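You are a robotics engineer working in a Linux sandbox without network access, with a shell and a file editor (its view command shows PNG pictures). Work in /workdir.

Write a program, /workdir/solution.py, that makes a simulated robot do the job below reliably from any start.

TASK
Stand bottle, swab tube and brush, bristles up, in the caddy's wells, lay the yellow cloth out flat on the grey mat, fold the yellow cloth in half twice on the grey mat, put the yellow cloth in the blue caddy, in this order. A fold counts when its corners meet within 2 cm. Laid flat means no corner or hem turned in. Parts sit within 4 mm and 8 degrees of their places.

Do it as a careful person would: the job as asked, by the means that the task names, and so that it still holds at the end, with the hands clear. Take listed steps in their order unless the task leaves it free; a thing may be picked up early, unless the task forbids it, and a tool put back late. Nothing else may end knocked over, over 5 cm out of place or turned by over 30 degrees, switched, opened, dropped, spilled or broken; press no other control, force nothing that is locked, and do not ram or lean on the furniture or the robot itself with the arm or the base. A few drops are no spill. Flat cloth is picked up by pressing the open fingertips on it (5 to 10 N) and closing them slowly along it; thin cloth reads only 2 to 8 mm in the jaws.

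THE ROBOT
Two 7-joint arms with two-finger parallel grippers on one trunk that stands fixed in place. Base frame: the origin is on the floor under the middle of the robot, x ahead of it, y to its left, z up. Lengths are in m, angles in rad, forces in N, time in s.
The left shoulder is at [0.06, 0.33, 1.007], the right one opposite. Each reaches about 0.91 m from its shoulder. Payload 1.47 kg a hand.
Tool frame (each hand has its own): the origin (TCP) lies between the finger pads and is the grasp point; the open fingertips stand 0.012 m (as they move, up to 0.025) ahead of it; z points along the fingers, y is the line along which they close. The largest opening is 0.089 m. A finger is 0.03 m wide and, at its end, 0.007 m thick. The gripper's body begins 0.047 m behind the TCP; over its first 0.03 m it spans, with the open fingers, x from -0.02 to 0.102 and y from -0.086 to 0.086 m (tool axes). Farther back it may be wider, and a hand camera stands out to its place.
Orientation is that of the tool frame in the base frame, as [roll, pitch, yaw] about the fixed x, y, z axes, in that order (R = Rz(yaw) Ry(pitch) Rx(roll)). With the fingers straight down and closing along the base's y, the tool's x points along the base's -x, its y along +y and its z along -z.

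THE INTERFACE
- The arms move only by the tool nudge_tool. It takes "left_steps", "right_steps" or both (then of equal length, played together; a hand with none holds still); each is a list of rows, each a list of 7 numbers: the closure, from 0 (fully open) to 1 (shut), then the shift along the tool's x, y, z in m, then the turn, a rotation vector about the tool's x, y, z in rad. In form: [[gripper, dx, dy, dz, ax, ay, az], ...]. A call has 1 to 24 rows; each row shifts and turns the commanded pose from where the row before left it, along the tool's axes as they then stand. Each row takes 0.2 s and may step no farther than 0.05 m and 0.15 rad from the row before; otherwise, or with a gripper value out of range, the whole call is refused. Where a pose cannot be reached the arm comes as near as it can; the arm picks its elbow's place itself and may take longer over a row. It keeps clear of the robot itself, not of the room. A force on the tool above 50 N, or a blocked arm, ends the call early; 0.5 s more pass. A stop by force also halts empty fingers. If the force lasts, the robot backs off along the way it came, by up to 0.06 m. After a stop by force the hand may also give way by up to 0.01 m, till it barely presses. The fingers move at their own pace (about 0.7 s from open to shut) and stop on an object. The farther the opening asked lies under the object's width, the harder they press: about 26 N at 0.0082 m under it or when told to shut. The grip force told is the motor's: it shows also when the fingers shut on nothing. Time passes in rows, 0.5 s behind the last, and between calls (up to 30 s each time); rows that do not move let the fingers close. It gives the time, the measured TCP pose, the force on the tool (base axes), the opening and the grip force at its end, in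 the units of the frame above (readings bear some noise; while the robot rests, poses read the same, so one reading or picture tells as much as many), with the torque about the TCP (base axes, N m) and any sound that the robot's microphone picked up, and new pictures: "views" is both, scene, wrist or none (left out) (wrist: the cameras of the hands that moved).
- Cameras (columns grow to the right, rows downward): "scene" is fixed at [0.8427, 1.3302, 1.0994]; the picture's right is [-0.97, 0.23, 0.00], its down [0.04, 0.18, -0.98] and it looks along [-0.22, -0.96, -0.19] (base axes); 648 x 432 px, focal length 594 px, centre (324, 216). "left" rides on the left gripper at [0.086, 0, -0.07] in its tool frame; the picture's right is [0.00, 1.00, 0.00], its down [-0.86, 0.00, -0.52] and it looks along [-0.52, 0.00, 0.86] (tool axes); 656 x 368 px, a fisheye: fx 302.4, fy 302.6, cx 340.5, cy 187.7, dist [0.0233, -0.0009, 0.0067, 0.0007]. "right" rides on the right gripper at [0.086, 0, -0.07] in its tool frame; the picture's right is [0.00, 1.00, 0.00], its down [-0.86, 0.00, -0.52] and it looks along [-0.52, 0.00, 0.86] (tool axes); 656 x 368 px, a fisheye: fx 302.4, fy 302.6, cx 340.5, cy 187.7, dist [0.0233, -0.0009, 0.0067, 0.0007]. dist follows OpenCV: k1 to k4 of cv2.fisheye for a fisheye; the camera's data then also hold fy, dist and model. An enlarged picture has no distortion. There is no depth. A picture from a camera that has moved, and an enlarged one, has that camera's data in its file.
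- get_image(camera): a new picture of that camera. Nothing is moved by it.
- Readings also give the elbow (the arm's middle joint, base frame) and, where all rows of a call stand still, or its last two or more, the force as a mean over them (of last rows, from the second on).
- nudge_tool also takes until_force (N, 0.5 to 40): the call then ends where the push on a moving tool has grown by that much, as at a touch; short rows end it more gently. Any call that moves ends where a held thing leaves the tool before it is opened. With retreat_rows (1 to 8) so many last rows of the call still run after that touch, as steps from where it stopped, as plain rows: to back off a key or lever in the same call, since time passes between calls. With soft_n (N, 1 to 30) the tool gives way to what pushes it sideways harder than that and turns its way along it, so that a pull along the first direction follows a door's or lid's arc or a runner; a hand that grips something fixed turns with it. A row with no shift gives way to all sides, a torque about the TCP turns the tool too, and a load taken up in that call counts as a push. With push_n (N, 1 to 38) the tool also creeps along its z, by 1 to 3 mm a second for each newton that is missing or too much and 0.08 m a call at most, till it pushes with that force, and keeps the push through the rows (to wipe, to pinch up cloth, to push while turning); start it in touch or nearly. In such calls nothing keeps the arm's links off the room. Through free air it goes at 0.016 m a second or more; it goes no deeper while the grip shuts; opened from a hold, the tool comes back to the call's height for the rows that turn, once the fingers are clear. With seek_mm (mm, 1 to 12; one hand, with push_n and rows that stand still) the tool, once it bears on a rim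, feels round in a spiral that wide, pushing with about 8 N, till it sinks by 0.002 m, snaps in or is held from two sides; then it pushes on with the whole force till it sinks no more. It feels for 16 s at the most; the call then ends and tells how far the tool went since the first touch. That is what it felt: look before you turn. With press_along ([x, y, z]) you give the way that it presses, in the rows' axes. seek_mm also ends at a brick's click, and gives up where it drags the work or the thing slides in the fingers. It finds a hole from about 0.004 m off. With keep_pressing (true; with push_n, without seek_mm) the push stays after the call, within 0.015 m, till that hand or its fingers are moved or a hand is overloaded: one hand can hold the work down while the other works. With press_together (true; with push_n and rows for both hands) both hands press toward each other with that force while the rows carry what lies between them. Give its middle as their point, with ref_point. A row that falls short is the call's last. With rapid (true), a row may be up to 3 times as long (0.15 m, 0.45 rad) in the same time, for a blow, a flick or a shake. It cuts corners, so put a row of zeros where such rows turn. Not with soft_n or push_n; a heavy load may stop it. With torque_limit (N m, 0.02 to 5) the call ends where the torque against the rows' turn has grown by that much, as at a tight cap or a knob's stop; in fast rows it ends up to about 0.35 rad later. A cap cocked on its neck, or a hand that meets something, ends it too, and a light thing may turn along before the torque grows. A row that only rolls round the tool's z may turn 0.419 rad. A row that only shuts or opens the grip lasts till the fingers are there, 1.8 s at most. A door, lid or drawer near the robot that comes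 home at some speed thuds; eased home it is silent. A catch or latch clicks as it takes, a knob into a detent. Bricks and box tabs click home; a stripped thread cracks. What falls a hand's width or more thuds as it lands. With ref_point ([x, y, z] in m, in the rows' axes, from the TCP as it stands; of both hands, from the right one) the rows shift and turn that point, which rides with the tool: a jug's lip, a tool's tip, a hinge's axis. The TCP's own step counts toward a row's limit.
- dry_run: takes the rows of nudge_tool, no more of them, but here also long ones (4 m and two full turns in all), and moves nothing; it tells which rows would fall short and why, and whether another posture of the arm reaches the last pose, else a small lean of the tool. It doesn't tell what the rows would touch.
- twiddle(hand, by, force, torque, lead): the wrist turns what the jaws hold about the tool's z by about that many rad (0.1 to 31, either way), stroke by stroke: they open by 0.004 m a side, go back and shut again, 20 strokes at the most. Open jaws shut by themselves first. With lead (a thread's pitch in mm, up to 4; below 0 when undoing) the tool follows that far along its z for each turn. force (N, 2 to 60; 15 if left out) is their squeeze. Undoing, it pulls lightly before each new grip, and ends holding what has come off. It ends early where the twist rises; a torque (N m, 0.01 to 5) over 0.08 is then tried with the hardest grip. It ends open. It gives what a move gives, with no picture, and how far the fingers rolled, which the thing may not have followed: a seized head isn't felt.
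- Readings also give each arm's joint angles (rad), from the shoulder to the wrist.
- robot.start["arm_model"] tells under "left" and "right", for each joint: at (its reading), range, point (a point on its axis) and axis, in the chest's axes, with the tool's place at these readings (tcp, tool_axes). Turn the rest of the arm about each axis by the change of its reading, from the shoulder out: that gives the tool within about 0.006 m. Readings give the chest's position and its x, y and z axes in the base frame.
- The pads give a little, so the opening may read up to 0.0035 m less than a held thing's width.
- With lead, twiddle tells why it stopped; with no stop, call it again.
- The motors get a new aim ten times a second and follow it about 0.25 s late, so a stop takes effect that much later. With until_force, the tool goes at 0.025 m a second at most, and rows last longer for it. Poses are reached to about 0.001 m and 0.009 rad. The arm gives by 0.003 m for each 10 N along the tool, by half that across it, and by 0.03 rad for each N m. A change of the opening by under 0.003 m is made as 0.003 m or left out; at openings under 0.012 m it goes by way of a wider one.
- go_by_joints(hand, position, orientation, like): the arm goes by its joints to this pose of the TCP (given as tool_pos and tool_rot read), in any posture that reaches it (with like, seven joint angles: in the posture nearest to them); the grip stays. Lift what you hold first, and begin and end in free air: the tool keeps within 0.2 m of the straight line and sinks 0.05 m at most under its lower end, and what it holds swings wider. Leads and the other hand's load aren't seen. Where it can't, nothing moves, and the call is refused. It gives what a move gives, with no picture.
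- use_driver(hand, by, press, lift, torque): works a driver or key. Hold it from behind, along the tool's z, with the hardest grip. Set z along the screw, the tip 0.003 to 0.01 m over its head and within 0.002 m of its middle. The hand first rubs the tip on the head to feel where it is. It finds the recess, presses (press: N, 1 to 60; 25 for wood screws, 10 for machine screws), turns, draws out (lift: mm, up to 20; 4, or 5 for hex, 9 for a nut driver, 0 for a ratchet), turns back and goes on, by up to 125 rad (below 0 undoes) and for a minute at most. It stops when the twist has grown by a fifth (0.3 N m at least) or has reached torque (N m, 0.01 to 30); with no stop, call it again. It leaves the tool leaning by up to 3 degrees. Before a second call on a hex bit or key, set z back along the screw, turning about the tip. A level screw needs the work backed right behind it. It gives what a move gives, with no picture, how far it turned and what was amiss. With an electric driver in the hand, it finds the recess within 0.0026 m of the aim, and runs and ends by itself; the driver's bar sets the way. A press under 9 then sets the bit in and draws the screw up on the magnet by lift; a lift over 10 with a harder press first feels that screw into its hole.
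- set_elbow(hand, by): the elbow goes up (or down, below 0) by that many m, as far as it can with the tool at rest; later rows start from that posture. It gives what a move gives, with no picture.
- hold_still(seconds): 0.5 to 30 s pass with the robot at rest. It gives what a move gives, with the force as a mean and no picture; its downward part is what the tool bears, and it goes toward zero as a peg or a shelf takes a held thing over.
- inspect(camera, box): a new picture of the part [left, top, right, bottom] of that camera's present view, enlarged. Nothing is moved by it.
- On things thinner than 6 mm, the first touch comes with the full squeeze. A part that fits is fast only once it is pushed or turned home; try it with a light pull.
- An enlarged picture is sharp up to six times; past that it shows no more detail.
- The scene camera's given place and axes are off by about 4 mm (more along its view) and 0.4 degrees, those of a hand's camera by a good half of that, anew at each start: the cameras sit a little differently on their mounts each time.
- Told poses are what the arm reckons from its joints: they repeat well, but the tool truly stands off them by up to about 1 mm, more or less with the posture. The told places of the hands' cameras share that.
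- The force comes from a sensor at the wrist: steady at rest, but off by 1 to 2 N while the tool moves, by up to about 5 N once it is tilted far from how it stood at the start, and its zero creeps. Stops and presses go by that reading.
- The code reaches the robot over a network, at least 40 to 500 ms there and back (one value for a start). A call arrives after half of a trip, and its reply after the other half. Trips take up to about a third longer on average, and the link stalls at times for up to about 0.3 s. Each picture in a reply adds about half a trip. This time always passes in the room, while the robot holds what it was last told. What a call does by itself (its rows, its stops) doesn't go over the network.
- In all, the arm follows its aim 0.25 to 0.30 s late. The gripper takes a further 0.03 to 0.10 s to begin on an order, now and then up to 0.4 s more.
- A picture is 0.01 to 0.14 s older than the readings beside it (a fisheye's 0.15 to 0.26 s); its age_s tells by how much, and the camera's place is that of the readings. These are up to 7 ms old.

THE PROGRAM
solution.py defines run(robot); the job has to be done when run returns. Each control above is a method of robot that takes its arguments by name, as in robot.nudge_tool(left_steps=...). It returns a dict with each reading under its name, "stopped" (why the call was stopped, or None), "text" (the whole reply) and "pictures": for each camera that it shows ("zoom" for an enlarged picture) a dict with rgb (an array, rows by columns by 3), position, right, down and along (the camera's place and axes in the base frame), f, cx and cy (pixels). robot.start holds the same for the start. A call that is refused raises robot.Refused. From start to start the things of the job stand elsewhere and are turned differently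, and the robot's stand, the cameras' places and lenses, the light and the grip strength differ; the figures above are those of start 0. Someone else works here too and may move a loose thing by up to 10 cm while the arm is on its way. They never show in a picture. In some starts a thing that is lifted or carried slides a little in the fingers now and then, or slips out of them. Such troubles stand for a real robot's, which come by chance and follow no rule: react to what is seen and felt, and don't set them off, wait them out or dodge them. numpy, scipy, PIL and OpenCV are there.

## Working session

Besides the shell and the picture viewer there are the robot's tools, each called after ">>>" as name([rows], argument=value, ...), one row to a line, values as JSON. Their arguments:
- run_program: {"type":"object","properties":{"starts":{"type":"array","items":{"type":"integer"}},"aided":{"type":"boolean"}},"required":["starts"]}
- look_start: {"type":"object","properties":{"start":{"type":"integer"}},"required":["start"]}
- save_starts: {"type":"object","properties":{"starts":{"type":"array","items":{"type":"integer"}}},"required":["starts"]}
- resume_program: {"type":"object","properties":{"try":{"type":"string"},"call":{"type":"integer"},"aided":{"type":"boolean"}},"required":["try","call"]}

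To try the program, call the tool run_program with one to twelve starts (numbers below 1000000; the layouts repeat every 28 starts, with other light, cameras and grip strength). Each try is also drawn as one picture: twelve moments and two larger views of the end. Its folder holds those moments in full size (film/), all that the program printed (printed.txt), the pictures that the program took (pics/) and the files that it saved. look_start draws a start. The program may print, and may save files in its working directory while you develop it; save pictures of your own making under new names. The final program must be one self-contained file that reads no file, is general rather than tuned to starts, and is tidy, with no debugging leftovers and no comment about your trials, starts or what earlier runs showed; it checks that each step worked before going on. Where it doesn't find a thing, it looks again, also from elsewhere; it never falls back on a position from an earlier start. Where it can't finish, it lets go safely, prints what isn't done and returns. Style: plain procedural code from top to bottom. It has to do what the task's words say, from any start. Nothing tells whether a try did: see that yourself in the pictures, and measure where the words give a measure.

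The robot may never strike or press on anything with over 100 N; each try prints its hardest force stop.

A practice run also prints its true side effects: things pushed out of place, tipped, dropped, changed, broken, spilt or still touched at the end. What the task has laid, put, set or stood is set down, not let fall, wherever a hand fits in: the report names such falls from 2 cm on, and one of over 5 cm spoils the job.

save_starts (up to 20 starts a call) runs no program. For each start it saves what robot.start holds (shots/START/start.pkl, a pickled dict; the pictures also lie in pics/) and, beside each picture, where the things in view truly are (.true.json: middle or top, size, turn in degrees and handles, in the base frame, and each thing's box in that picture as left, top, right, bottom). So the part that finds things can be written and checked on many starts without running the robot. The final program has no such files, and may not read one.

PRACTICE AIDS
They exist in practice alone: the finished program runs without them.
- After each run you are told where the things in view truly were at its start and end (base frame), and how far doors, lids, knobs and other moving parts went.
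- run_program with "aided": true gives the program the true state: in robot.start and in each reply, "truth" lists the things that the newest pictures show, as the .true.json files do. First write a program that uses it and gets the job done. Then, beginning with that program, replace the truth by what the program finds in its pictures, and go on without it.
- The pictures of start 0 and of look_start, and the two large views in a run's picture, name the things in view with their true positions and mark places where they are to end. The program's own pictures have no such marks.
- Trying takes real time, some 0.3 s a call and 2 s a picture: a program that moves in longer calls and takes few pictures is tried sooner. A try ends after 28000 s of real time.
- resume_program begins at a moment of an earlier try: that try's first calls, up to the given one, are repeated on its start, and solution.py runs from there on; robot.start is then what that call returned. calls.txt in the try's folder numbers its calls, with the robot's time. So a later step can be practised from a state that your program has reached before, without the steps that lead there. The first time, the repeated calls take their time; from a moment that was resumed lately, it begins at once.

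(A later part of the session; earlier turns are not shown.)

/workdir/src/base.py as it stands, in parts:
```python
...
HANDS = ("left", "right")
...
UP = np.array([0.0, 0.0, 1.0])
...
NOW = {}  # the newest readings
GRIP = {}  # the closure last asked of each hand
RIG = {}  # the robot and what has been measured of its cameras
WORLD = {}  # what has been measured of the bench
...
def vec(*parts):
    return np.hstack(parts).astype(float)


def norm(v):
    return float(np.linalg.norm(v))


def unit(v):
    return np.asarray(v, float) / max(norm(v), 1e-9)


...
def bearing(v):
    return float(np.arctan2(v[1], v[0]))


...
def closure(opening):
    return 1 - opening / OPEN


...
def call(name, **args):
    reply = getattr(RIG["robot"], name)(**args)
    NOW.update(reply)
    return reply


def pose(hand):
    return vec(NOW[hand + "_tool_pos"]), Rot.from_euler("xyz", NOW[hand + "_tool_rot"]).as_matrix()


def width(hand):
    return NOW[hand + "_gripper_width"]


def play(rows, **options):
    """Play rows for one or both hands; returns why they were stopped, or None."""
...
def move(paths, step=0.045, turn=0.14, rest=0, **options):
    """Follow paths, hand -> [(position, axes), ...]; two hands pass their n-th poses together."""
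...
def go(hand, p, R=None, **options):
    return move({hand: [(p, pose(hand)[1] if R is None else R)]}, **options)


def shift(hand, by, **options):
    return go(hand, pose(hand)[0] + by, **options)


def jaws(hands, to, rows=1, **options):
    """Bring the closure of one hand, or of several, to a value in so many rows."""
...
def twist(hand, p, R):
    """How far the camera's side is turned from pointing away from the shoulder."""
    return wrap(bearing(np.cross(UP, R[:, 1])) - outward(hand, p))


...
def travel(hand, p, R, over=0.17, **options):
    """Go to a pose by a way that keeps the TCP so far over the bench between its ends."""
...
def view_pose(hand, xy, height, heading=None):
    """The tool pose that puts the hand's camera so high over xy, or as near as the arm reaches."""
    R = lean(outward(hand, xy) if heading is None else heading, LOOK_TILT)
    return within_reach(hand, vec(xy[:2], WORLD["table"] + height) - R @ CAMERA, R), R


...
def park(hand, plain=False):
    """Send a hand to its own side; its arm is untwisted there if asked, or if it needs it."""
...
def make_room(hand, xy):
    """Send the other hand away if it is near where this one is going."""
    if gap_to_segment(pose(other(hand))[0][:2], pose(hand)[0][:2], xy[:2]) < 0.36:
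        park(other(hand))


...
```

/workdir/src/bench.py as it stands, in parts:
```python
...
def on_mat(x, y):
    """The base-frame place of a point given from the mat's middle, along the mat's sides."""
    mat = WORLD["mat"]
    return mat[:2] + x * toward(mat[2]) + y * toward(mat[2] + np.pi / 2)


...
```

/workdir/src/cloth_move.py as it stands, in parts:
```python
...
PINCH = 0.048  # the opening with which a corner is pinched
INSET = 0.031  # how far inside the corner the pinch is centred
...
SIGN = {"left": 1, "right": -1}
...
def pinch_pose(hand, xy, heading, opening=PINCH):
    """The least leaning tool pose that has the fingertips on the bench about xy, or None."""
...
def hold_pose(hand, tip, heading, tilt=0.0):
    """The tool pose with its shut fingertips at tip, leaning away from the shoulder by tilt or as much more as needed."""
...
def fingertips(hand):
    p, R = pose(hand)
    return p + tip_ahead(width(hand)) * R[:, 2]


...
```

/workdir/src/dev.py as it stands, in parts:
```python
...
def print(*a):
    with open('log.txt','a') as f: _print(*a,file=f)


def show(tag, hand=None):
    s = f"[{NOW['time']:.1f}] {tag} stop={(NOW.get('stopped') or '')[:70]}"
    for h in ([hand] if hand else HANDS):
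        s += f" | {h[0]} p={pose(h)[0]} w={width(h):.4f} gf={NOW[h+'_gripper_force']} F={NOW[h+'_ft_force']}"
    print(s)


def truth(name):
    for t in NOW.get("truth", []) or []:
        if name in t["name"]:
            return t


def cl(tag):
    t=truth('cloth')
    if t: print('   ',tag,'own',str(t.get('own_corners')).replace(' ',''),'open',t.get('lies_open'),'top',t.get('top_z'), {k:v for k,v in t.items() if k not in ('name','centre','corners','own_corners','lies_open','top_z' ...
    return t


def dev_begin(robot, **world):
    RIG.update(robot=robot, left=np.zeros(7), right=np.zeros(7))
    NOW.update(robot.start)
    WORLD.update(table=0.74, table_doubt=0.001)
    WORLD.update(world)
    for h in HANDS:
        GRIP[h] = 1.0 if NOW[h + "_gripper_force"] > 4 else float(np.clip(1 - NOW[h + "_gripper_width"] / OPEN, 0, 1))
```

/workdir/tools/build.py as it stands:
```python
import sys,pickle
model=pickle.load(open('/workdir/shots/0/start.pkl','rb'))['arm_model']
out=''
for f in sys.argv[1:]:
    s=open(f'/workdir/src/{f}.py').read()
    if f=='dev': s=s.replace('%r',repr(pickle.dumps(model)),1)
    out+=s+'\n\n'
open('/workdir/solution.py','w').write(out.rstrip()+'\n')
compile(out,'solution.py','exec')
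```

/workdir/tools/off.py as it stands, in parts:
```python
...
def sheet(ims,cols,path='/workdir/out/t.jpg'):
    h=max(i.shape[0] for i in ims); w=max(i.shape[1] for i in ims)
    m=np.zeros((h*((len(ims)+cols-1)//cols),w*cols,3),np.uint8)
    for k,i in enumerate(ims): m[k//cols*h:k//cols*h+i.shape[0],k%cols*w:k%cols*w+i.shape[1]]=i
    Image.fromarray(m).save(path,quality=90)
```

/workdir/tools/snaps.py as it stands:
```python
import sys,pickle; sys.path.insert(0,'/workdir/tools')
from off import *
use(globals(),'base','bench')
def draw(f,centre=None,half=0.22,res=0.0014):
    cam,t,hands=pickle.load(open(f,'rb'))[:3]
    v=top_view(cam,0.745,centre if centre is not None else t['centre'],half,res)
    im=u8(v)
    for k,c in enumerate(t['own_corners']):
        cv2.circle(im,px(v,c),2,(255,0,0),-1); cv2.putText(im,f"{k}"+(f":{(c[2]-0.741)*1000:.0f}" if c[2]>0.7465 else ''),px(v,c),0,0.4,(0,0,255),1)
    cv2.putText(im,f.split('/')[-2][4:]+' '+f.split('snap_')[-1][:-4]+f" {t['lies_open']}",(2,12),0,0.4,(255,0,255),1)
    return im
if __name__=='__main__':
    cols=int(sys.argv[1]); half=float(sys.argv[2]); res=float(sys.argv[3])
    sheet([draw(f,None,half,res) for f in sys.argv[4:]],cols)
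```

View /workdir/out/t.jpg

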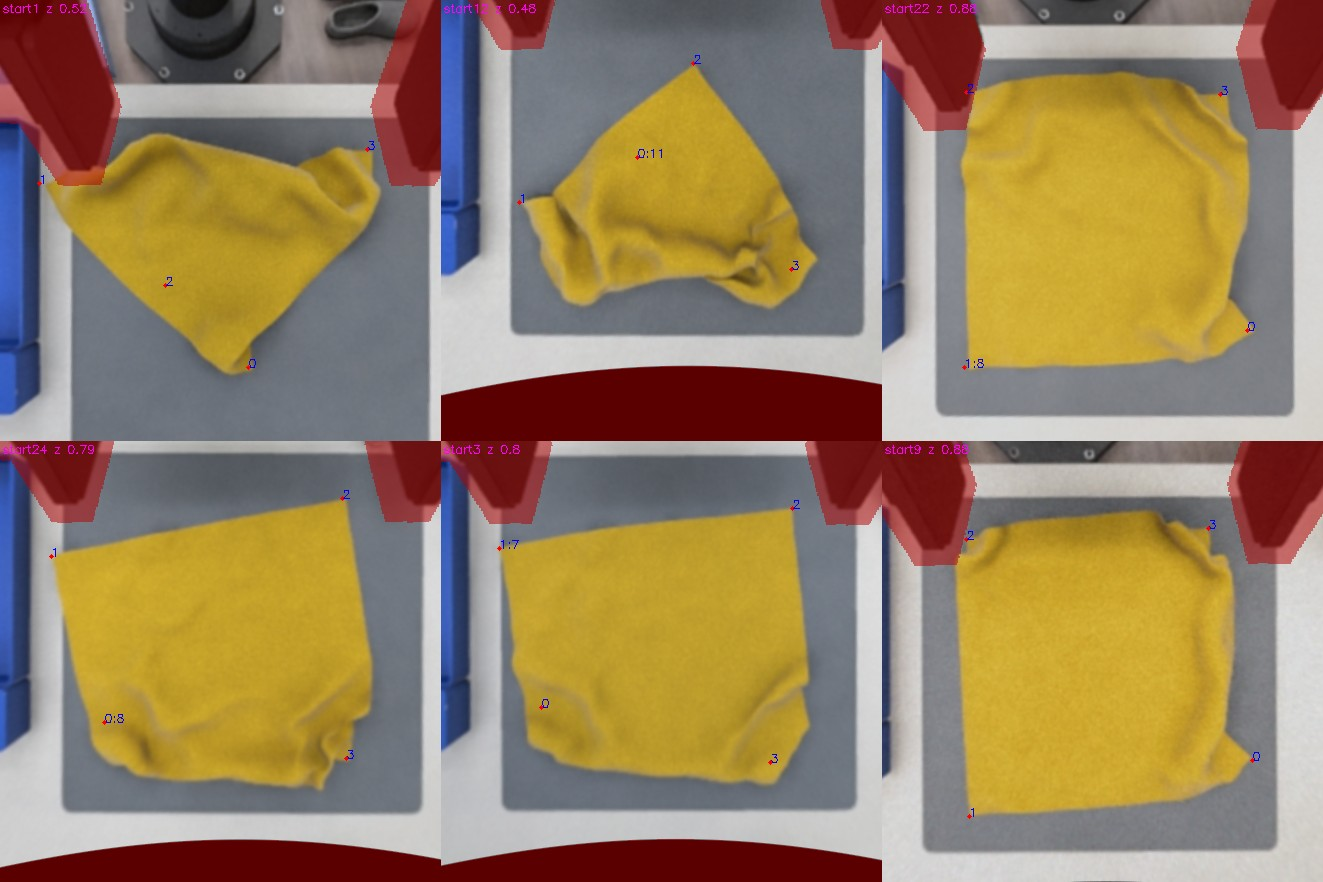

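```bash
cd /workdir && cat > src/cdev.py <<'EOF'
LAST={}
_picture=picture
def picture(hand):
    LAST['cam']=_picture(hand); return LAST['cam']

def snap(tag, cam=None):
    t = cl(tag)
    _pk.dump((LAST['cam'], t, {h: pose(h) for h in HANDS}), open(f'snap_{tag}.pkl', 'wb'))

def corners_now(hand):
    picture(hand); return np.array(truth('cloth')['own_corners'])

def overview(tag, hand='right'):
    make_room(hand,on_mat(0,0)); GRIP[hand]=0
    travel(hand,*view_pose(hand,on_mat(-0.08,0),0.40,0),rest=2)
    picture(hand); snap(tag)
EOF
cat > src/c4.py <<'EOF'
def drag(hand,a,b,inward,force=4):
    for side in (SIGN[hand],-SIGN[hand]):
        g=pinch_pose(hand,a,bearing(inward)+side*np.pi/2,0.0)
        if g and abs(twist(hand,*g))<1.7: break
    p,R=g
    make_room(hand,a)
    GRIP[hand]=closure(0.003)
    travel(hand,p+0.03*UP,R,over=0.1)
    go(hand,p-0.008*UP,R,step=0.005,until_force=2.5); show('touch',hand)
    press={"push_n":force,"press_along":(-UP@R).tolist()}
    shift(hand,vec(b-a,0),step=0.006,**press); show('dragged',hand)
    shift(hand,0.03*UP)

def run(robot):
    dev_begin(robot, edge=0.495); WORLD['mat']=vec(0.71,0.08,0)
    c=corners_now('right')
    ideal={2:vec(0.541,-0.064),3:vec(0.541,0.234),0:vec(0.839,0.234)}
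    for k,hand in ((2,'right'),(3,'left'),(0,'left')):
        c=corners_now(hand)
        inward=unit(vec(0.69,0.085)-ideal[k])
        drag(hand,c[k,:2]+0.012*inward,ideal[k]+0.012*inward,inward)
        overview(f'd{k}',hand)
EOF
python3 tools/build.py base bench cloth_see cloth_move dev cdev c4
```

```text
(no output)
```

>>> resume_program(try="026_start22", call=35, aided=true)

```text
start 22: the program ran to its end; ended at 128 s after 23 calls; force stops 0; side effects: none; picture: runs/027_start22/film.png
truly, at the start (base frame, m): flux cleaner bottle middle [0.509, 0.312, 0.79], turned 45.0 degrees; swab tube middle [0.691, 0.524, 0.784], turned 52.0 degrees; flux brush middle [0.538, 0.463, 0.747], turned 176.0 degrees; yellow cloth middle [0.779, 0.403, 0.757], its own corners [[0.805, 0.424, 0.741], [0.87, 0.33, 0.741], [0.835, 0.332, 0.75], [0.646, 0.465, 0.741]], 33% lying open; grey mat top [0.71, 0.08, 0.742], turned -90.0 degrees; blue caddy top [0.647, -0.24, 0.744], turned -90.0 degrees
truly, at the end (base frame, m): flux cleaner bottle middle [0.509, 0.312, 0.79], turned 45.0 degrees; swab tube middle [0.691, 0.524, 0.784], turned 52.0 degrees; flux brush middle [0.538, 0.463, 0.747], turned 176.0 degrees; yellow cloth middle [0.685, 0.08, 0.745], its own corners [[0.82, 0.223, 0.743], [0.831, -0.067, 0.749], [0.537, -0.062, 0.744], [0.544, 0.231, 0.745]], 96% lying open; grey mat top [0.71, 0.08, 0.742], turned -90.0 degrees; blue caddy top [0.647, -0.24, 0.744], turned -90.0 degrees; blue caddy middle [0.675, -0.24, 0.76], turned -90.0 degrees
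```

```bash
cd /workdir && cat runs/027_start22/log.txt | cut -c1-220 && python3 tools/snaps.py 3 0.2 0.001 runs/027_*/snap_d2.pkl runs/027_*/snap_d3.pkl runs/027_*/snap_d0.pkl
```

```text
[94.0] touch stop=stopped in row 8 (right hand): the force on the tool changed by as muc | r p=[ 0.5732 -0.0529  0.7687] w=0.0036 gf=0.0 F=[-0.3, 0.0, 1.1]
[95.5] dragged stop= | r p=[ 0.5501 -0.0544  0.7684] w=0.0040 gf=0.0 F=[1.2, 0.5, 2.9]
    d2 own [[0.803,0.218,0.746],[0.832,-0.068,0.749],[0.539,-0.065,0.743],[0.566,0.192,0.743]] open 0.89 top 0.77 
park right [0.365, -0.506, -0.45, 2.602, -0.356, 0.464, 0.176]
[108.9] touch stop=stopped in row 8 (left hand): the force on the tool changed by as much | l p=[0.5744 0.1834 0.7683] w=0.0040 gf=0.1 F=[0.0, 0.1, 1.6]
[111.4] dragged stop= | l p=[0.5503 0.2249 0.7684] w=0.0040 gf=0.0 F=[0.8, -1.7, 3.6]
    d3 own [[0.801,0.219,0.745],[0.831,-0.067,0.749],[0.537,-0.062,0.744],[0.544,0.231,0.745]] open 0.95 top 0.77 
[121.4] touch stop=stopped in row 8 (left hand): the force on the tool changed by as much | l p=[0.796  0.2071 0.7703] w=0.0029 gf=0.1 F=[-0.1, -0.1, 1.1]
[123.0] dragged stop= | l p=[0.8137 0.2148 0.7702] w=0.0029 gf=0.1 F=[-1.3, -1.1, 4.4]
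    d0 own [[0.82,0.223,0.743],[0.831,-0.067,0.749],[0.537,-0.062,0.744],[0.544,0.231,0.745]] open 0.96 top 0.77 
```

View /workdir/out/t.jpg

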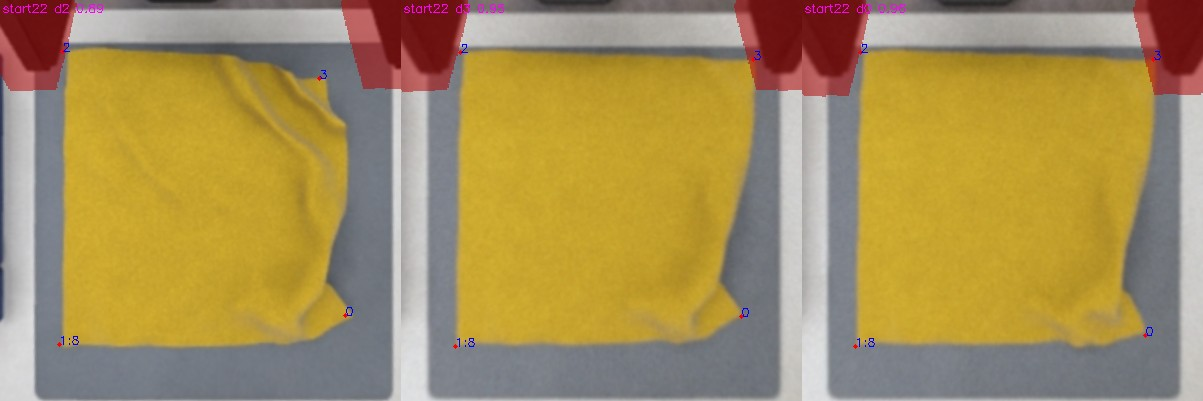

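```bash
cd /workdir && cat > src/c4.py <<'EOF'
def drag(hand,a,b,inward,force=4):
    for side in (SIGN[hand],-SIGN[hand]):
        g=pinch_pose(hand,b,bearing(inward)+side*np.pi/2,0.0)
        if g and abs(twist(hand,*g))<1.7: break
    p,R=g; p=p+vec(a-b,0)
    make_room(hand,a)
    GRIP[hand]=closure(0.003)
    travel(hand,p+0.03*UP,R,over=0.1)
    go(hand,p-0.008*UP,R,step=0.005,until_force=2.5); show('touch',hand); print(R[2,2])
    press={"push_n":force,"press_along":(-UP@R).tolist()}
    shift(hand,vec(b-a,0),step=0.006,**press); show('dragged',hand); print(NOW['text'][:300])
    shift(hand,0.03*UP)

def run(robot):
    dev_begin(robot, edge=0.495); WORLD['mat']=vec(0.71,0.08,0)
    ideal={0:vec(0.852,0.240),1:vec(0.852,-0.062)}
    for k,hand in ((0,'left'),(1,'right')):
        c=corners_now(hand)
        inward=unit(vec(0.69,0.085)-ideal[k])
        drag(hand,c[k,:2]+0.012*inward,ideal[k]+0.012*inward,inward)
        overview(f'd{k}',hand)
EOF
python3 tools/build.py base bench cloth_see cloth_move dev cdev c4; tail -3 runs/027_start22/calls.txt
```

```text
56 124.0 s nudge_tool
57 128.0 s nudge_tool
58 128.1 s get_image
```

>>> resume_program(try="027_start22", call=58, aided=true)

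```text
start 22: the program ran to its end; ended at 157 s after 15 calls; force stops 0; side effects: none; picture: runs/028_start22/film.png
truly, at the start (base frame, m): flux cleaner bottle middle [0.509, 0.312, 0.79], turned 45.0 degrees; swab tube middle [0.691, 0.524, 0.784], turned 52.0 degrees; flux brush middle [0.538, 0.463, 0.747], turned 176.0 degrees; yellow cloth middle [0.779, 0.403, 0.757], its own corners [[0.805, 0.424, 0.741], [0.87, 0.33, 0.741], [0.835, 0.332, 0.75], [0.646, 0.465, 0.741]], 33% lying open; grey mat top [0.71, 0.08, 0.742], turned -90.0 degrees; blue caddy top [0.647, -0.24, 0.744], turned -90.0 degrees
truly, at the end (base frame, m): flux cleaner bottle middle [0.509, 0.312, 0.79], turned 45.0 degrees; swab tube middle [0.691, 0.524, 0.784], turned 52.0 degrees; flux brush middle [0.538, 0.463, 0.747], turned 176.0 degrees; yellow cloth middle [0.706, 0.086, 0.744], its own corners [[0.851, 0.233, 0.743], [0.852, -0.062, 0.748], [0.557, -0.057, 0.744], [0.565, 0.236, 0.745]], 97% lying open; grey mat top [0.71, 0.08, 0.742], turned -90.0 degrees; blue caddy top [0.647, -0.24, 0.744], turned -90.0 degrees; blue caddy middle [0.675, -0.24, 0.76], turned -90.0 degrees
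```

```bash
cd /workdir && cat runs/028_start22/log.txt | cut -c1-220 && python3 tools/snaps.py 3 0.2 0.001 runs/028_*/snap_d0.pkl runs/028_*/snap_d1.pkl; tail -1 runs/028_start22/calls.txt
```

```text
[133.5] touch stop=stopped in row 8 (left hand): the force on the tool changed by as much | l p=[0.8098 0.2163 0.7723] w=0.0029 gf=0.1 F=[-0.3, 0.0, 1.2]
-0.9004471023526772
[135.6] dragged stop= | l p=[0.8418 0.2327 0.7722] w=0.0032 gf=0.4 F=[-2.1, -0.8, 4.5]
time: 135.6
left_tool_pos: [0.8418, 0.2327, 0.7722]
left_tool_rot: [-3.141, -0.454, -0.806]
left_ft_force: [-2.1, -0.8, 4.5]
left_moment: [0.0, 0.04, 0.0]
left_gripper_width: 0.0032
left_gripper_force: 0.4
left_joint angles: [-0.07, 1.248, 0.297, 0.798, 0.066, 0.794, -0.862]
left_elbow: [0.3541, 0.3
    d0 own [[0.851,0.231,0.744],[0.836,-0.061,0.749],[0.545,-0.05,0.744],[0.565,0.239,0.743]] open 0.96 top 0.76 
park left [0.305, -0.421, -0.712, 2.47, -0.106, 0.497, -0.354]
[149.3] touch stop=stopped in row 8 (right hand): the force on the tool changed by as muc | r p=[ 0.8233 -0.0577  0.7724] w=0.0040 gf=0.0 F=[0.3, 0.0, 0.8]
-0.8253356149096784
[150.7] dragged stop= | r p=[ 0.8392 -0.0584  0.7721] w=0.0036 gf=0.1 F=[-1.3, 0.8, 3.7]
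time: 150.7
left_tool_pos: [0.4994, 0.4996, 1.0002]
left_tool_rot: [-3.14, -0.541, -0.004]
left_ft_force: [-0.6, 0.1, 0.4]
left_moment: [-0.02, -0.03, -0.03]
left_gripper_width: 0.0888
left_gripper_force: 0.0
left_joint angles: [0.302, -0.419, -0.707, 2.47, -0.108, 0.496, -0.349]
left_elbow: [-0.008
    d1 own [[0.851,0.233,0.743],[0.852,-0.062,0.748],[0.557,-0.057,0.744],[0.565,0.236,0.745]] open 0.97 top 0.759 
73 156.5 s get_image
```

View /workdir/out/t.jpg

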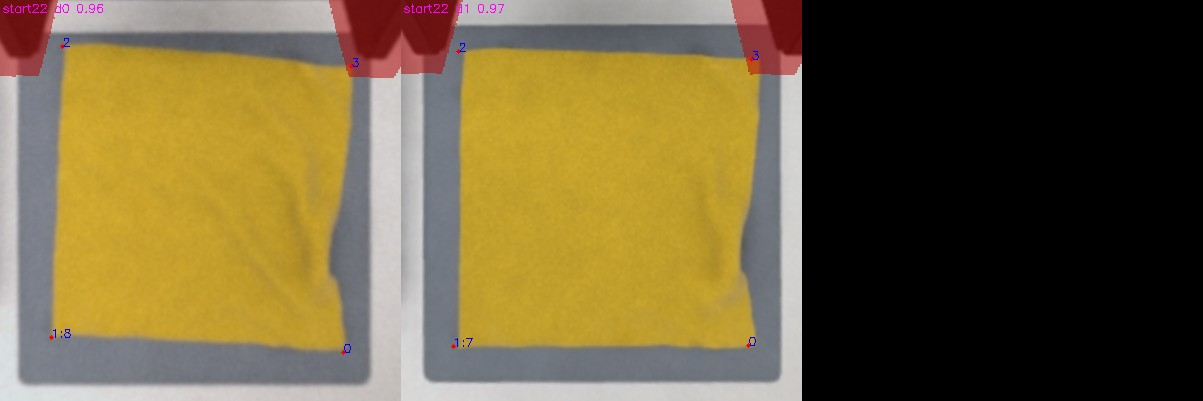

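```bash
cd /workdir && cat >> src/cdev.py <<'EOF'

def side_view(tag, p, half=0.09):
    cam=RIG.setdefault('scene', None) or call('get_image',camera='scene')['pictures']['scene']; RIG['scene']=cam
    d=vec(p)-cam['position']; z=d@cam['along']; u=cam['cx']+cam['f']*(d@cam['right'])/z; v=cam['cy']+cam['f']*(d@cam['down'])/z; h=half*cam['f']/z
    im=call('inspect',camera='scene',box=[int(u-h),int(v-h*0.66),int(u+h),int(v+h*0.66)])['pictures']['zoom']['rgb']
    RIG['n']=RIG.get('n',0)+1
    im=cv2.resize(np.ascontiguousarray(im[...,::-1]),(480,320)); cv2.putText(im,tag,(3,14),0,0.5,(255,0,255),1)
    cv2.imwrite(f"sv_{RIG['n']:02d}.png",im); cl(tag)
def hand_view(tag,hand):
    im=picture(hand)['rgb']; RIG['n']=RIG.get('n',0)+1
    im=cv2.resize(np.ascontiguousarray(im[120:360,160:520,::-1]),(480,320)); cv2.putText(im,tag+' '+hand,(3,14),0,0.5,(255,0,255),1)
    cv2.imwrite(f"sv_{RIG['n']:02d}.png",im)

def pinch2(hand,xy,heading,still,opening=PINCH,push=7,rows=11):
    """still: xy direction toward the finger that stays"""
    p,R=pinch_pose(hand,xy,heading,opening)
    GRIP[hand]=closure(opening)
    travel(hand,p+0.02*UP,R,over=0.1)
    go(hand, p - 0.008 * UP, R, step=0.005, until_force=3)
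    press = {"push_n": push, "press_along": (-UP @ R).tolist()}
    jaws(hand, GRIP[hand], rows=2, **press)
    d=vec(still,0)@R*opening/2/rows
    play({hand:[[g,*d,0,0,0] for g in np.linspace(GRIP[hand],1,rows+1)[1:]]},**press); GRIP[hand]=1.0
    shift(hand,0.008*UP); show('pinched',hand)
EOF
cat > src/c5.py <<'EOF'
def run(robot):
    dev_begin(robot, edge=0.495); WORLD['mat']=vec(0.71,0.08,0)
    c=corners_now('right')[:,:2]
    iL=unit(vec(-1,-1)); 
    pinch2('left',c[0]+INSET*iL,-np.pi/4,iL)
    side_view('pinched',vec(c[0]+0.05*iL,0.76)); hand_view('pinched','left')
    pinch2('right',c[1]+vec(-0.022,0.031),0.0,vec(0,1)); hand_view('pinched','right')
    a={h:fingertips(h) for h in HANDS}; hd={'left':-np.pi/4,'right':0}
    b={'left':vec(c[3][0]+0.039,a['left'][1]),'right':vec(c[2][0]+0.022,a['right'][1])}
    def at(t,lift=0):
        return {h:hold_pose(h,vec((a[h][:2]+b[h])/2+(a[h][:2]-b[h])/2*np.cos(t)*(1-0.08*np.sin(t)),0.752+lift+0.095*np.sin(t)),hd[h]) for h in HANDS}
    def arc(ts): 
        s=[at(t) for t in ts]; move({h:[k[h] for k in s] for h in HANDS},step=0.02); show('arc')
    arc(np.linspace(0.2,np.pi/2,6)); side_view('top',fingertips('left')-0.03*UP,0.12)
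    arc(np.linspace(np.pi/2,np.pi-0.1,7)[1:]); side_view('down',fingertips('left')); hand_view('down','left'); hand_view('down','right')
    jaws(HANDS,closure(0.05),rows=4); side_view('open',fingertips('left')); hand_view('open','left'); hand_view('open','right')
    move({h:[(pose(h)[0]+0.06*UP,pose(h)[1])] for h in HANDS},step=0.015)
    side_view('up',fingertips('left')-0.06*UP)
    overview('z')
EOF
python3 tools/build.py base bench cloth_see cloth_move dev cdev c5
cat > tools/sv.py <<'EOF'
# sheet of a run's side views and top views:  sv.py RUN cols [half res]
import sys,glob; sys.path.insert(0,'/workdir/tools')
from snaps import *
d=sorted(glob.glob(f'/workdir/runs/{sys.argv[1]}*'))
ims=[]
for r in d:
    ims+=[np.array(Image.open(f).convert('RGB').resize((390,260))) for f in sorted(glob.glob(r+'/sv_*.png'))]
    for f in sorted(glob.glob(r+'/snap_*.pkl'),key=os.path.getmtime):
        ims.append(draw(f,None,np.array([0.115,0.1725]) if len(sys.argv)<4 else float(sys.argv[3])*np.array([1,1.5]),0.00089 if len(sys.argv)<4 else float(sys.argv[3])/129))
sheet(ims,int(sys.argv[2]))
EOF
```

```text
(no output)
```

>>> resume_program(try="028_start22", call=73, aided=true)

```text
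start 22: the program ran to its end; ended at 198 s after 30 calls; force stops 0; side effects: none; picture: runs/029_start22/film.png
truly, at the start (base frame, m): flux cleaner bottle middle [0.509, 0.312, 0.79], turned 45.0 degrees; swab tube middle [0.691, 0.524, 0.784], turned 52.0 degrees; flux brush middle [0.538, 0.463, 0.747], turned 176.0 degrees; yellow cloth middle [0.779, 0.403, 0.757], its own corners [[0.805, 0.424, 0.741], [0.87, 0.33, 0.741], [0.835, 0.332, 0.75], [0.646, 0.465, 0.741]], 33% lying open; grey mat top [0.71, 0.08, 0.742], turned -90.0 degrees; blue caddy top [0.647, -0.24, 0.744], turned -90.0 degrees
truly, at the end (base frame, m): flux cleaner bottle middle [0.509, 0.312, 0.79], turned 45.0 degrees; swab tube middle [0.691, 0.524, 0.784], turned 52.0 degrees; flux brush middle [0.538, 0.463, 0.747], turned 176.0 degrees; yellow cloth middle [0.612, 0.088, 0.746], its own corners [[0.629, 0.224, 0.746], [0.58, -0.035, 0.746], [0.566, -0.06, 0.744], [0.562, 0.233, 0.747]], 42% lying open; grey mat top [0.71, 0.08, 0.742], turned -90.0 degrees; blue caddy top [0.647, -0.24, 0.744], turned -90.0 degrees; blue caddy middle [0.675, -0.24, 0.76], turned -90.0 degrees
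```

```bash
cd /workdir && cat runs/029_start22/log.txt | cut -c1-220 && python3 tools/sv.py 029 4
```

```text
[168.5] pinched stop= | l p=[0.813  0.1937 0.7725] w=0.0029 gf=8.1 F=[-0.3, 0.1, 0.0]
    pinched own [[0.817,0.194,0.743],[0.852,-0.062,0.748],[0.558,-0.056,0.744],[0.565,0.236,0.745]] open 0.95 top 0.766 
[179.4] pinched stop= | r p=[ 0.8246 -0.0072  0.7732] w=0.0029 gf=2.9 F=[-0.1, 0.5, 0.5]
[183.6] arc stop= | l p=[0.7114 0.1875 0.8703] w=0.0029 gf=8.9 F=[-0.2, -0.2, 0.2] | r p=[ 0.7067 -0.0083  0.8737] w=0.0019 gf=28.3 F=[0.0, 0.2, 0.1]
    top own [[0.707,0.196,0.839],[0.699,-0.032,0.828],[0.566,-0.06,0.744],[0.564,0.233,0.745]] open 0.55 top 0.86 
[187.0] arc stop= | l p=[0.6056 0.1894 0.7862] w=0.0029 gf=8.5 F=[-0.6, -0.3, 0.6] | r p=[ 0.5807 -0.0086  0.786 ] w=0.0019 gf=27.7 F=[0.1, 0.7, 0.3]
    down own [[0.601,0.197,0.755],[0.577,-0.035,0.753],[0.566,-0.06,0.744],[0.562,0.234,0.748]] open 0.42 top 0.779 
    open own [[0.629,0.224,0.746],[0.58,-0.035,0.746],[0.566,-0.06,0.744],[0.562,0.233,0.747]] open 0.42 top 0.773 
    up own [[0.629,0.224,0.746],[0.58,-0.035,0.746],[0.566,-0.06,0.744],[0.562,0.233,0.747]] open 0.42 top 0.77 
park left [0.515, -0.517, -0.911, 2.461, -0.377, 0.522, -0.15]
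    z own [[0.629,0.224,0.746],[0.58,-0.035,0.746],[0.566,-0.06,0.744],[0.562,0.233,0.747]] open 0.42 top 0.77 
```

View /workdir/out/t.jpg

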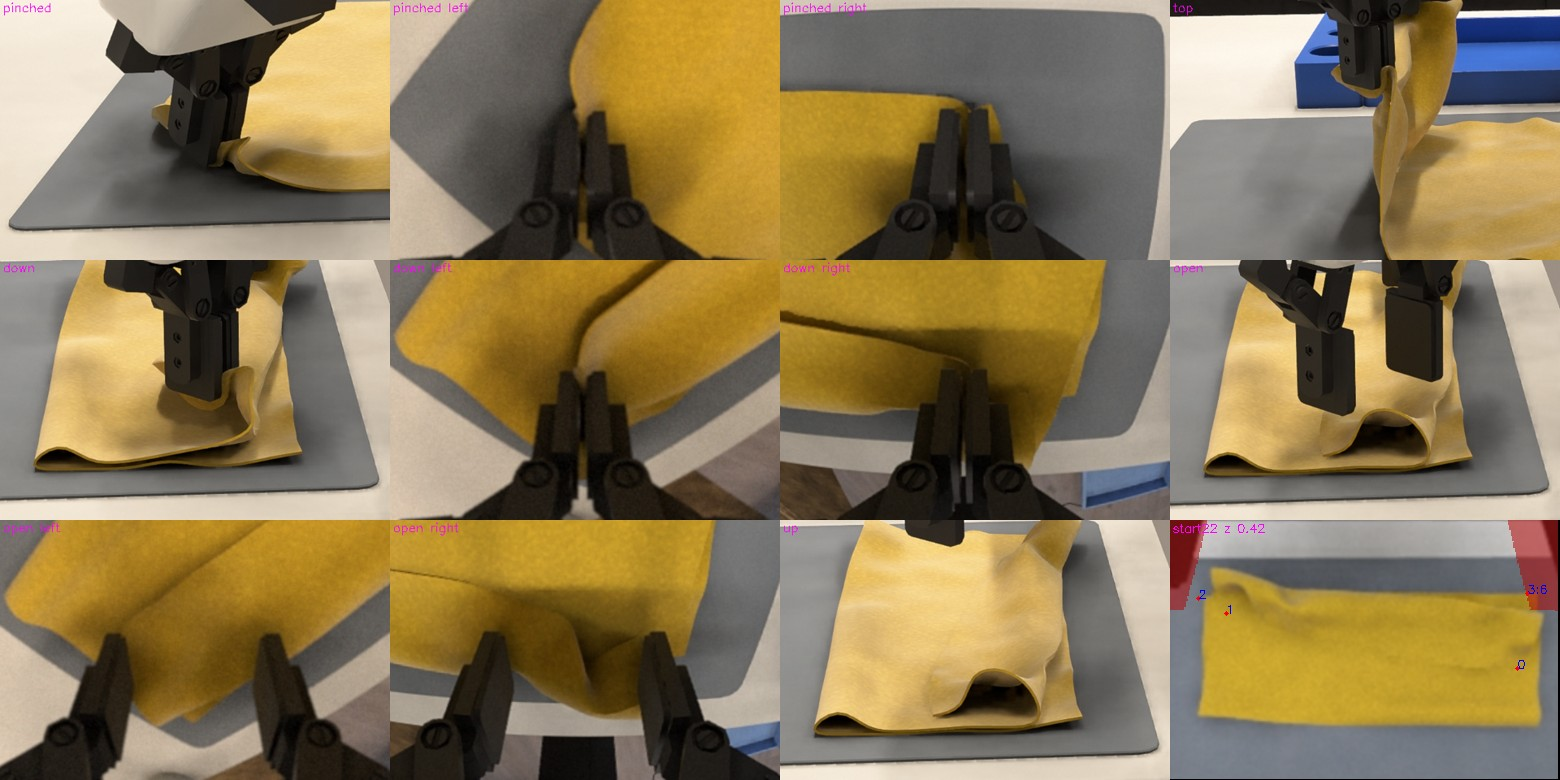

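```bash
cd /workdir && cat >> src/cdev.py <<'EOF'

def glide(by, to, rows):
    """shift hands while the closure changes"""
    steps={}
    for h in by:
        d=by[h]@pose(h)[1]/rows
        steps[h]=[[g,*d,0,0,0] for g in np.linspace(GRIP[h],to,rows+1)[1:]]; GRIP[h]=to
    return play(steps)
EOF
cat > src/c5.py <<'EOF'
def run(robot):
    dev_begin(robot, edge=0.495); WORLD['mat']=vec(0.71,0.08,0)
    c=corners_now('right')[:,:2]
    iL=unit(vec(-1,-1)); iR=unit(vec(-1,1))
    pinch2('left',c[0]+INSET*iL,-np.pi/4,iL)
    pinch2('right',c[1]+INSET*iR,np.pi/4,iR)
    a={h:fingertips(h) for h in HANDS}; hd={'left':(-np.pi/4,-np.pi/4),'right':(np.pi/4,np.pi/2)}
    b={'left':vec(c[3][0]+0.039,a['left'][1]),'right':vec(c[2][0]+0.039,a['right'][1])}
    def at(t,lift=0):
        return {h:hold_pose(h,vec((a[h][:2]+b[h])/2+(a[h][:2]-b[h])/2*np.cos(t)*(1-0.08*np.sin(t)),0.752+lift+0.095*np.sin(t)),np.interp(t,[0,np.pi],hd[h])) for h in HANDS}
    def arc(ts): 
        s=[at(t) for t in ts]; move({h:[k[h] for k in s] for h in HANDS},step=0.02); show('arc')
    arc(np.linspace(0.2,np.pi-0.1,12)); side_view('down',fingertips('left')); hand_view('down','left'); hand_view('down','right')
    p=fingertips('left')
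    glide({h:vec(-0.02,0,-0.004) for h in HANDS},closure(0.03),4); side_view('open',p); hand_view('open','left'); hand_view('open','right')
    glide({h:vec(-0.03,0,0) for h in HANDS},closure(0.03),4); side_view('sw1',p)
    glide({h:vec(-0.03,0,0) for h in HANDS},closure(0.03),4); side_view('sw2',p)
    move({h:[(pose(h)[0]+0.06*UP,pose(h)[1])] for h in HANDS},step=0.015)
    side_view('up',p)
    overview('z')
EOF
python3 tools/build.py base bench cloth_see cloth_move dev cdev c5
```

```text
(no output)
```

>>> resume_program(try="028_start22", call=73, aided=true)

```text
start 22: the program ran to its end; ended at 200 s after 29 calls; force stops 0; side effects: none; picture: runs/030_start22/film.png
truly, at the start (base frame, m): flux cleaner bottle middle [0.509, 0.312, 0.79], turned 45.0 degrees; swab tube middle [0.691, 0.524, 0.784], turned 52.0 degrees; flux brush middle [0.538, 0.463, 0.747], turned 176.0 degrees; yellow cloth middle [0.779, 0.403, 0.757], its own corners [[0.805, 0.424, 0.741], [0.87, 0.33, 0.741], [0.835, 0.332, 0.75], [0.646, 0.465, 0.741]], 33% lying open; grey mat top [0.71, 0.08, 0.742], turned -90.0 degrees; blue caddy top [0.647, -0.24, 0.744], turned -90.0 degrees
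truly, at the end (base frame, m): flux cleaner bottle middle [0.509, 0.312, 0.79], turned 45.0 degrees; swab tube middle [0.691, 0.524, 0.784], turned 52.0 degrees; flux brush middle [0.538, 0.463, 0.747], turned 176.0 degrees; yellow cloth middle [0.611, 0.081, 0.746], its own corners [[0.56, 0.216, 0.744], [0.587, -0.028, 0.755], [0.559, -0.06, 0.744], [0.567, 0.233, 0.745]], 44% lying open; grey mat top [0.71, 0.08, 0.742], turned -90.0 degrees; blue caddy top [0.647, -0.24, 0.744], turned -90.0 degrees
```

```bash
cd /workdir && cat runs/030_start22/log.txt | cut -c1-220 && python3 tools/sv.py 030 4
```

```text
[167.2] pinched stop= | l p=[0.8123 0.1941 0.7723] w=0.0024 gf=6.0 F=[-0.4, 0.3, 0.6]
[177.8] pinched stop= | r p=[ 0.8096 -0.0256  0.7722] w=0.0024 gf=27.8 F=[0.3, 0.5, 0.9]
[184.1] arc stop= | l p=[0.605  0.1876 0.7865] w=0.0024 gf=5.7 F=[-0.4, -0.3, 0.2] | r p=[ 0.5972 -0.0157  0.7844] w=0.0024 gf=27.6 F=[0.0, 0.4, 0.3]
    down own [[0.6,0.206,0.75],[0.603,-0.029,0.75],[0.56,-0.06,0.744],[0.567,0.233,0.747]] open 0.41 top 0.777 
    open own [[0.593,0.222,0.748],[0.606,-0.03,0.745],[0.559,-0.06,0.744],[0.567,0.233,0.743]] open 0.42 top 0.769 
    sw1 own [[0.568,0.219,0.746],[0.579,-0.027,0.76],[0.559,-0.06,0.743],[0.567,0.233,0.744]] open 0.44 top 0.765 
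    sw2 own [[0.556,0.215,0.744],[0.587,-0.028,0.755],[0.559,-0.06,0.744],[0.567,0.233,0.745]] open 0.44 top 0.767 
    up own [[0.56,0.216,0.744],[0.587,-0.028,0.755],[0.559,-0.06,0.744],[0.567,0.233,0.745]] open 0.44 top 0.767 
park left [0.578, -0.555, -0.967, 2.454, -0.457, 0.543, -0.091]
    z own [[0.56,0.216,0.744],[0.587,-0.028,0.755],[0.559,-0.06,0.744],[0.567,0.233,0.745]] open 0.44 top 0.767 
```

View /workdir/out/t.jpg

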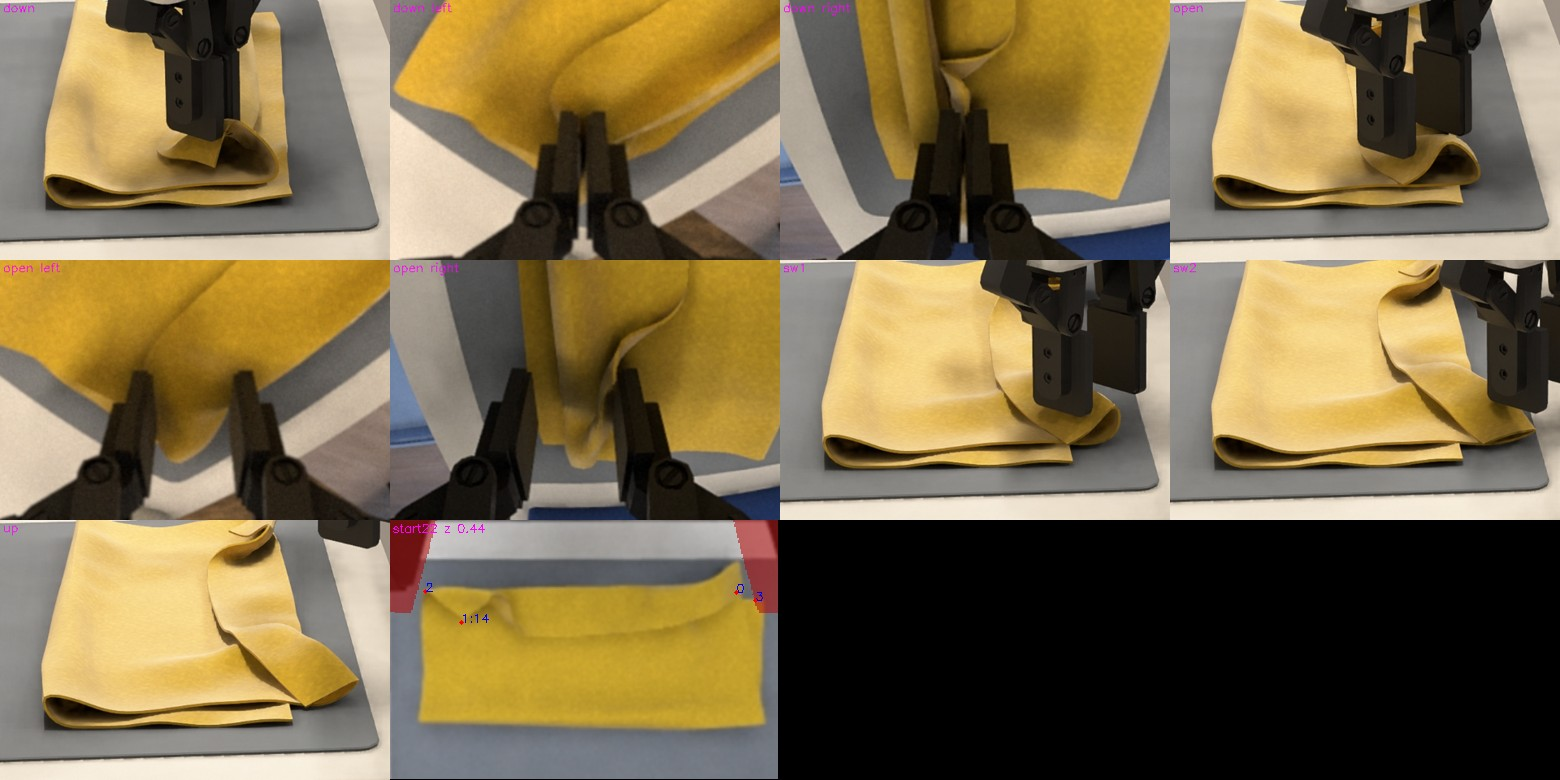

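```bash
cd /workdir && cat >> src/cdev.py <<'EOF'

def drag(hand,a,b,inward,force=4):
    for side in (SIGN[hand],-SIGN[hand]):
        g=pinch_pose(hand,b,bearing(inward)+side*np.pi/2,0.0)
        if g and abs(twist(hand,*g))<1.7: break
    p,R=g; p=p+vec(a-b,0)
    make_room(hand,a)
    GRIP[hand]=closure(0.003)
    travel(hand,p+0.02*UP,R,over=0.07)
    go(hand,p-0.008*UP,R,step=0.005,until_force=2.5)
    press={"push_n":force,"press_along":(-UP@R).tolist()}
    shift(hand,vec(b-a,0),step=0.006,**press)
    shift(hand,0.03*UP)
EOF
cat > src/c6.py <<'EOF'
def run(robot):
    dev_begin(robot, edge=0.495); WORLD['mat']=vec(0.71,0.08,0)
    park('right')
    c0=corners_now('left')[:,:2]; h='left'
    for k,inward,hd in ((3,unit(vec(1,-1)),np.pi/4),(0,unit(vec(-1,-1)),-np.pi/4)):
        for a,b in ((0.055,0.007),(0.045,-0.003),(0.035,-0.003),(0.027,-0.003)):
            c=corners_now(h)[:,:2]
            pinch2(h,c[k]+(a+b)/2*inward,hd,inward,opening=a-b,rows=int((a-b)/0.0045))
            tip=fingertips(h); p,R=pose(h)
            move({h:[hold_pose(h,tip+vec(0.012*inward,0.03),np.sign(hd)*1.2)]},step=0.01)
            side_view(f'{k} {a} {b} w={width(h)}',fingertips(h),0.06)
            move({h:[(p,R)]},step=0.01)
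            glide({h:vec(-0.02*inward,0)},closure(0.04),4); shift(h,0.04*UP)
            c=corners_now(h)[:,:2]; print('   left at',c[k]-c0[k])
            if norm(c[k]-c0[k])>0.005: drag(h,c[k]+0.012*inward,c0[k]+0.011*inward,inward)
    overview('z')
EOF
python3 tools/build.py base bench cloth_see cloth_move dev cdev c6
```

```text
(no output)
```

>>> resume_program(try="028_start22", call=73, aided=true)

```text
start 22: the program ran to its end; ended at 338 s after 131 calls; force stops 0; side effects: none; picture: runs/031_start22/film.png
truly, at the start (base frame, m): flux cleaner bottle middle [0.509, 0.312, 0.79], turned 45.0 degrees; swab tube middle [0.691, 0.524, 0.784], turned 52.0 degrees; flux brush middle [0.538, 0.463, 0.747], turned 176.0 degrees; yellow cloth middle [0.779, 0.403, 0.757], its own corners [[0.805, 0.424, 0.741], [0.87, 0.33, 0.741], [0.835, 0.332, 0.75], [0.646, 0.465, 0.741]], 33% lying open; grey mat top [0.71, 0.08, 0.742], turned -90.0 degrees; blue caddy top [0.647, -0.24, 0.744], turned -90.0 degrees
truly, at the end (base frame, m): flux cleaner bottle middle [0.509, 0.312, 0.79], turned 45.0 degrees; swab tube middle [0.691, 0.524, 0.784], turned 52.0 degrees; flux brush middle [0.538, 0.463, 0.747], turned 176.0 degrees; yellow cloth middle [0.7, 0.111, 0.744], its own corners [[0.859, 0.233, 0.743], [0.835, -0.041, 0.748], [0.543, -0.023, 0.744], [0.583, 0.249, 0.743]], 97% lying open; grey mat top [0.71, 0.08, 0.742], turned -90.0 degrees; blue caddy top [0.647, -0.24, 0.744], turned -90.0 degrees; blue caddy middle [0.675, -0.24, 0.76], turned -90.0 degrees
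```

```bash
cd /workdir && cat runs/031_start22/log.txt | cut -c1-220 && python3 tools/sv.py 031 4
```

```text
park right [2.513, 0.515, -2.602, 2.564, 0.597, 0.552, -0.517]
[174.5] pinched stop= | l p=[0.6037 0.1976 0.7722] w=0.0024 gf=27.8 F=[-0.4, 0.0, 0.5]
    3 0.055 0.007 w=0.0024 own [[0.852,0.233,0.743],[0.851,-0.062,0.748],[0.557,-0.055,0.744],[0.604,0.192,0.764]] open 0.92 top 0.794 
   left at [ 0.021 -0.02 ]
[194.8] pinched stop= | l p=[0.5946 0.2067 0.7712] w=0.0029 gf=28.0 F=[-0.3, -0.2, 0.3]
    3 0.045 -0.003 w=0.0029 own [[0.849,0.236,0.743],[0.848,-0.059,0.748],[0.553,-0.052,0.744],[0.602,0.199,0.78]] open 0.95 top 0.789 
   left at [ 0.014 -0.015]
[215.4] pinched stop= | l p=[0.5875 0.2199 0.7718] w=0.0032 gf=28.3 F=[0.0, 0.2, 0.5]
    3 0.035 -0.003 w=0.0032 own [[0.84,0.25,0.743],[0.835,-0.045,0.748],[0.542,-0.037,0.744],[0.595,0.211,0.778]] open 0.95 top 0.791 
   left at [ 0.007 -0.003]
[234.2] pinched stop= | l p=[0.5741 0.2196 0.772 ] w=0.0036 gf=5.1 F=[-0.4, 0.2, 0.5]
    3 0.027 -0.003 w=0.0036 own [[0.834,0.254,0.743],[0.832,-0.041,0.748],[0.538,-0.036,0.744],[0.582,0.213,0.778]] open 0.95 top 0.788 
   left at [-0.003 -0.001]
[252.7] pinched stop= | l p=[0.7981 0.2131 0.7722] w=0.0024 gf=27.9 F=[0.0, 0.4, 0.4]
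    0 0.055 0.007 w=0.0024 own [[0.793,0.209,0.773],[0.834,-0.039,0.748],[0.542,-0.031,0.744],[0.566,0.24,0.743]] open 0.92 top 0.796 
   left at [-0.022  0.015]
[275.1] pinched stop= | l p=[0.821  0.2056 0.7716] w=0.0019 gf=27.8 F=[-0.3, 0.0, 0.5]
    0 0.045 -0.003 w=0.0019 own [[0.819,0.196,0.779],[0.834,-0.039,0.748],[0.541,-0.028,0.744],[0.576,0.246,0.744]] open 0.93 top 0.791 
   left at [-0.003 -0.013]
[297.2] pinched stop= | l p=[0.8291 0.2066 0.7745] w=0.0019 gf=27.8 F=[-0.2, -0.1, 0.3]
    0 0.035 -0.003 w=0.0019 own [[0.826,0.201,0.783],[0.835,-0.04,0.748],[0.542,-0.024,0.744],[0.582,0.249,0.745]] open 0.93 top 0.794 
   left at [ 0.    -0.018]
[318.2] pinched stop= | l p=[0.836  0.2168 0.7738] w=0.0016 gf=28.0 F=[0.1, 0.4, -0.2]
    0 0.027 -0.003 w=0.0016 own [[0.831,0.213,0.78],[0.835,-0.041,0.748],[0.543,-0.023,0.744],[0.583,0.249,0.744]] open 0.95 top 0.791 
   left at [ 0.002 -0.009]
park left [-0.55, -0.314, 0.117, 2.447, 0.503, 0.56, -0.799]
    z own [[0.859,0.233,0.743],[0.835,-0.041,0.748],[0.543,-0.023,0.744],[0.583,0.249,0.743]] open 0.97 top 0.755 
```

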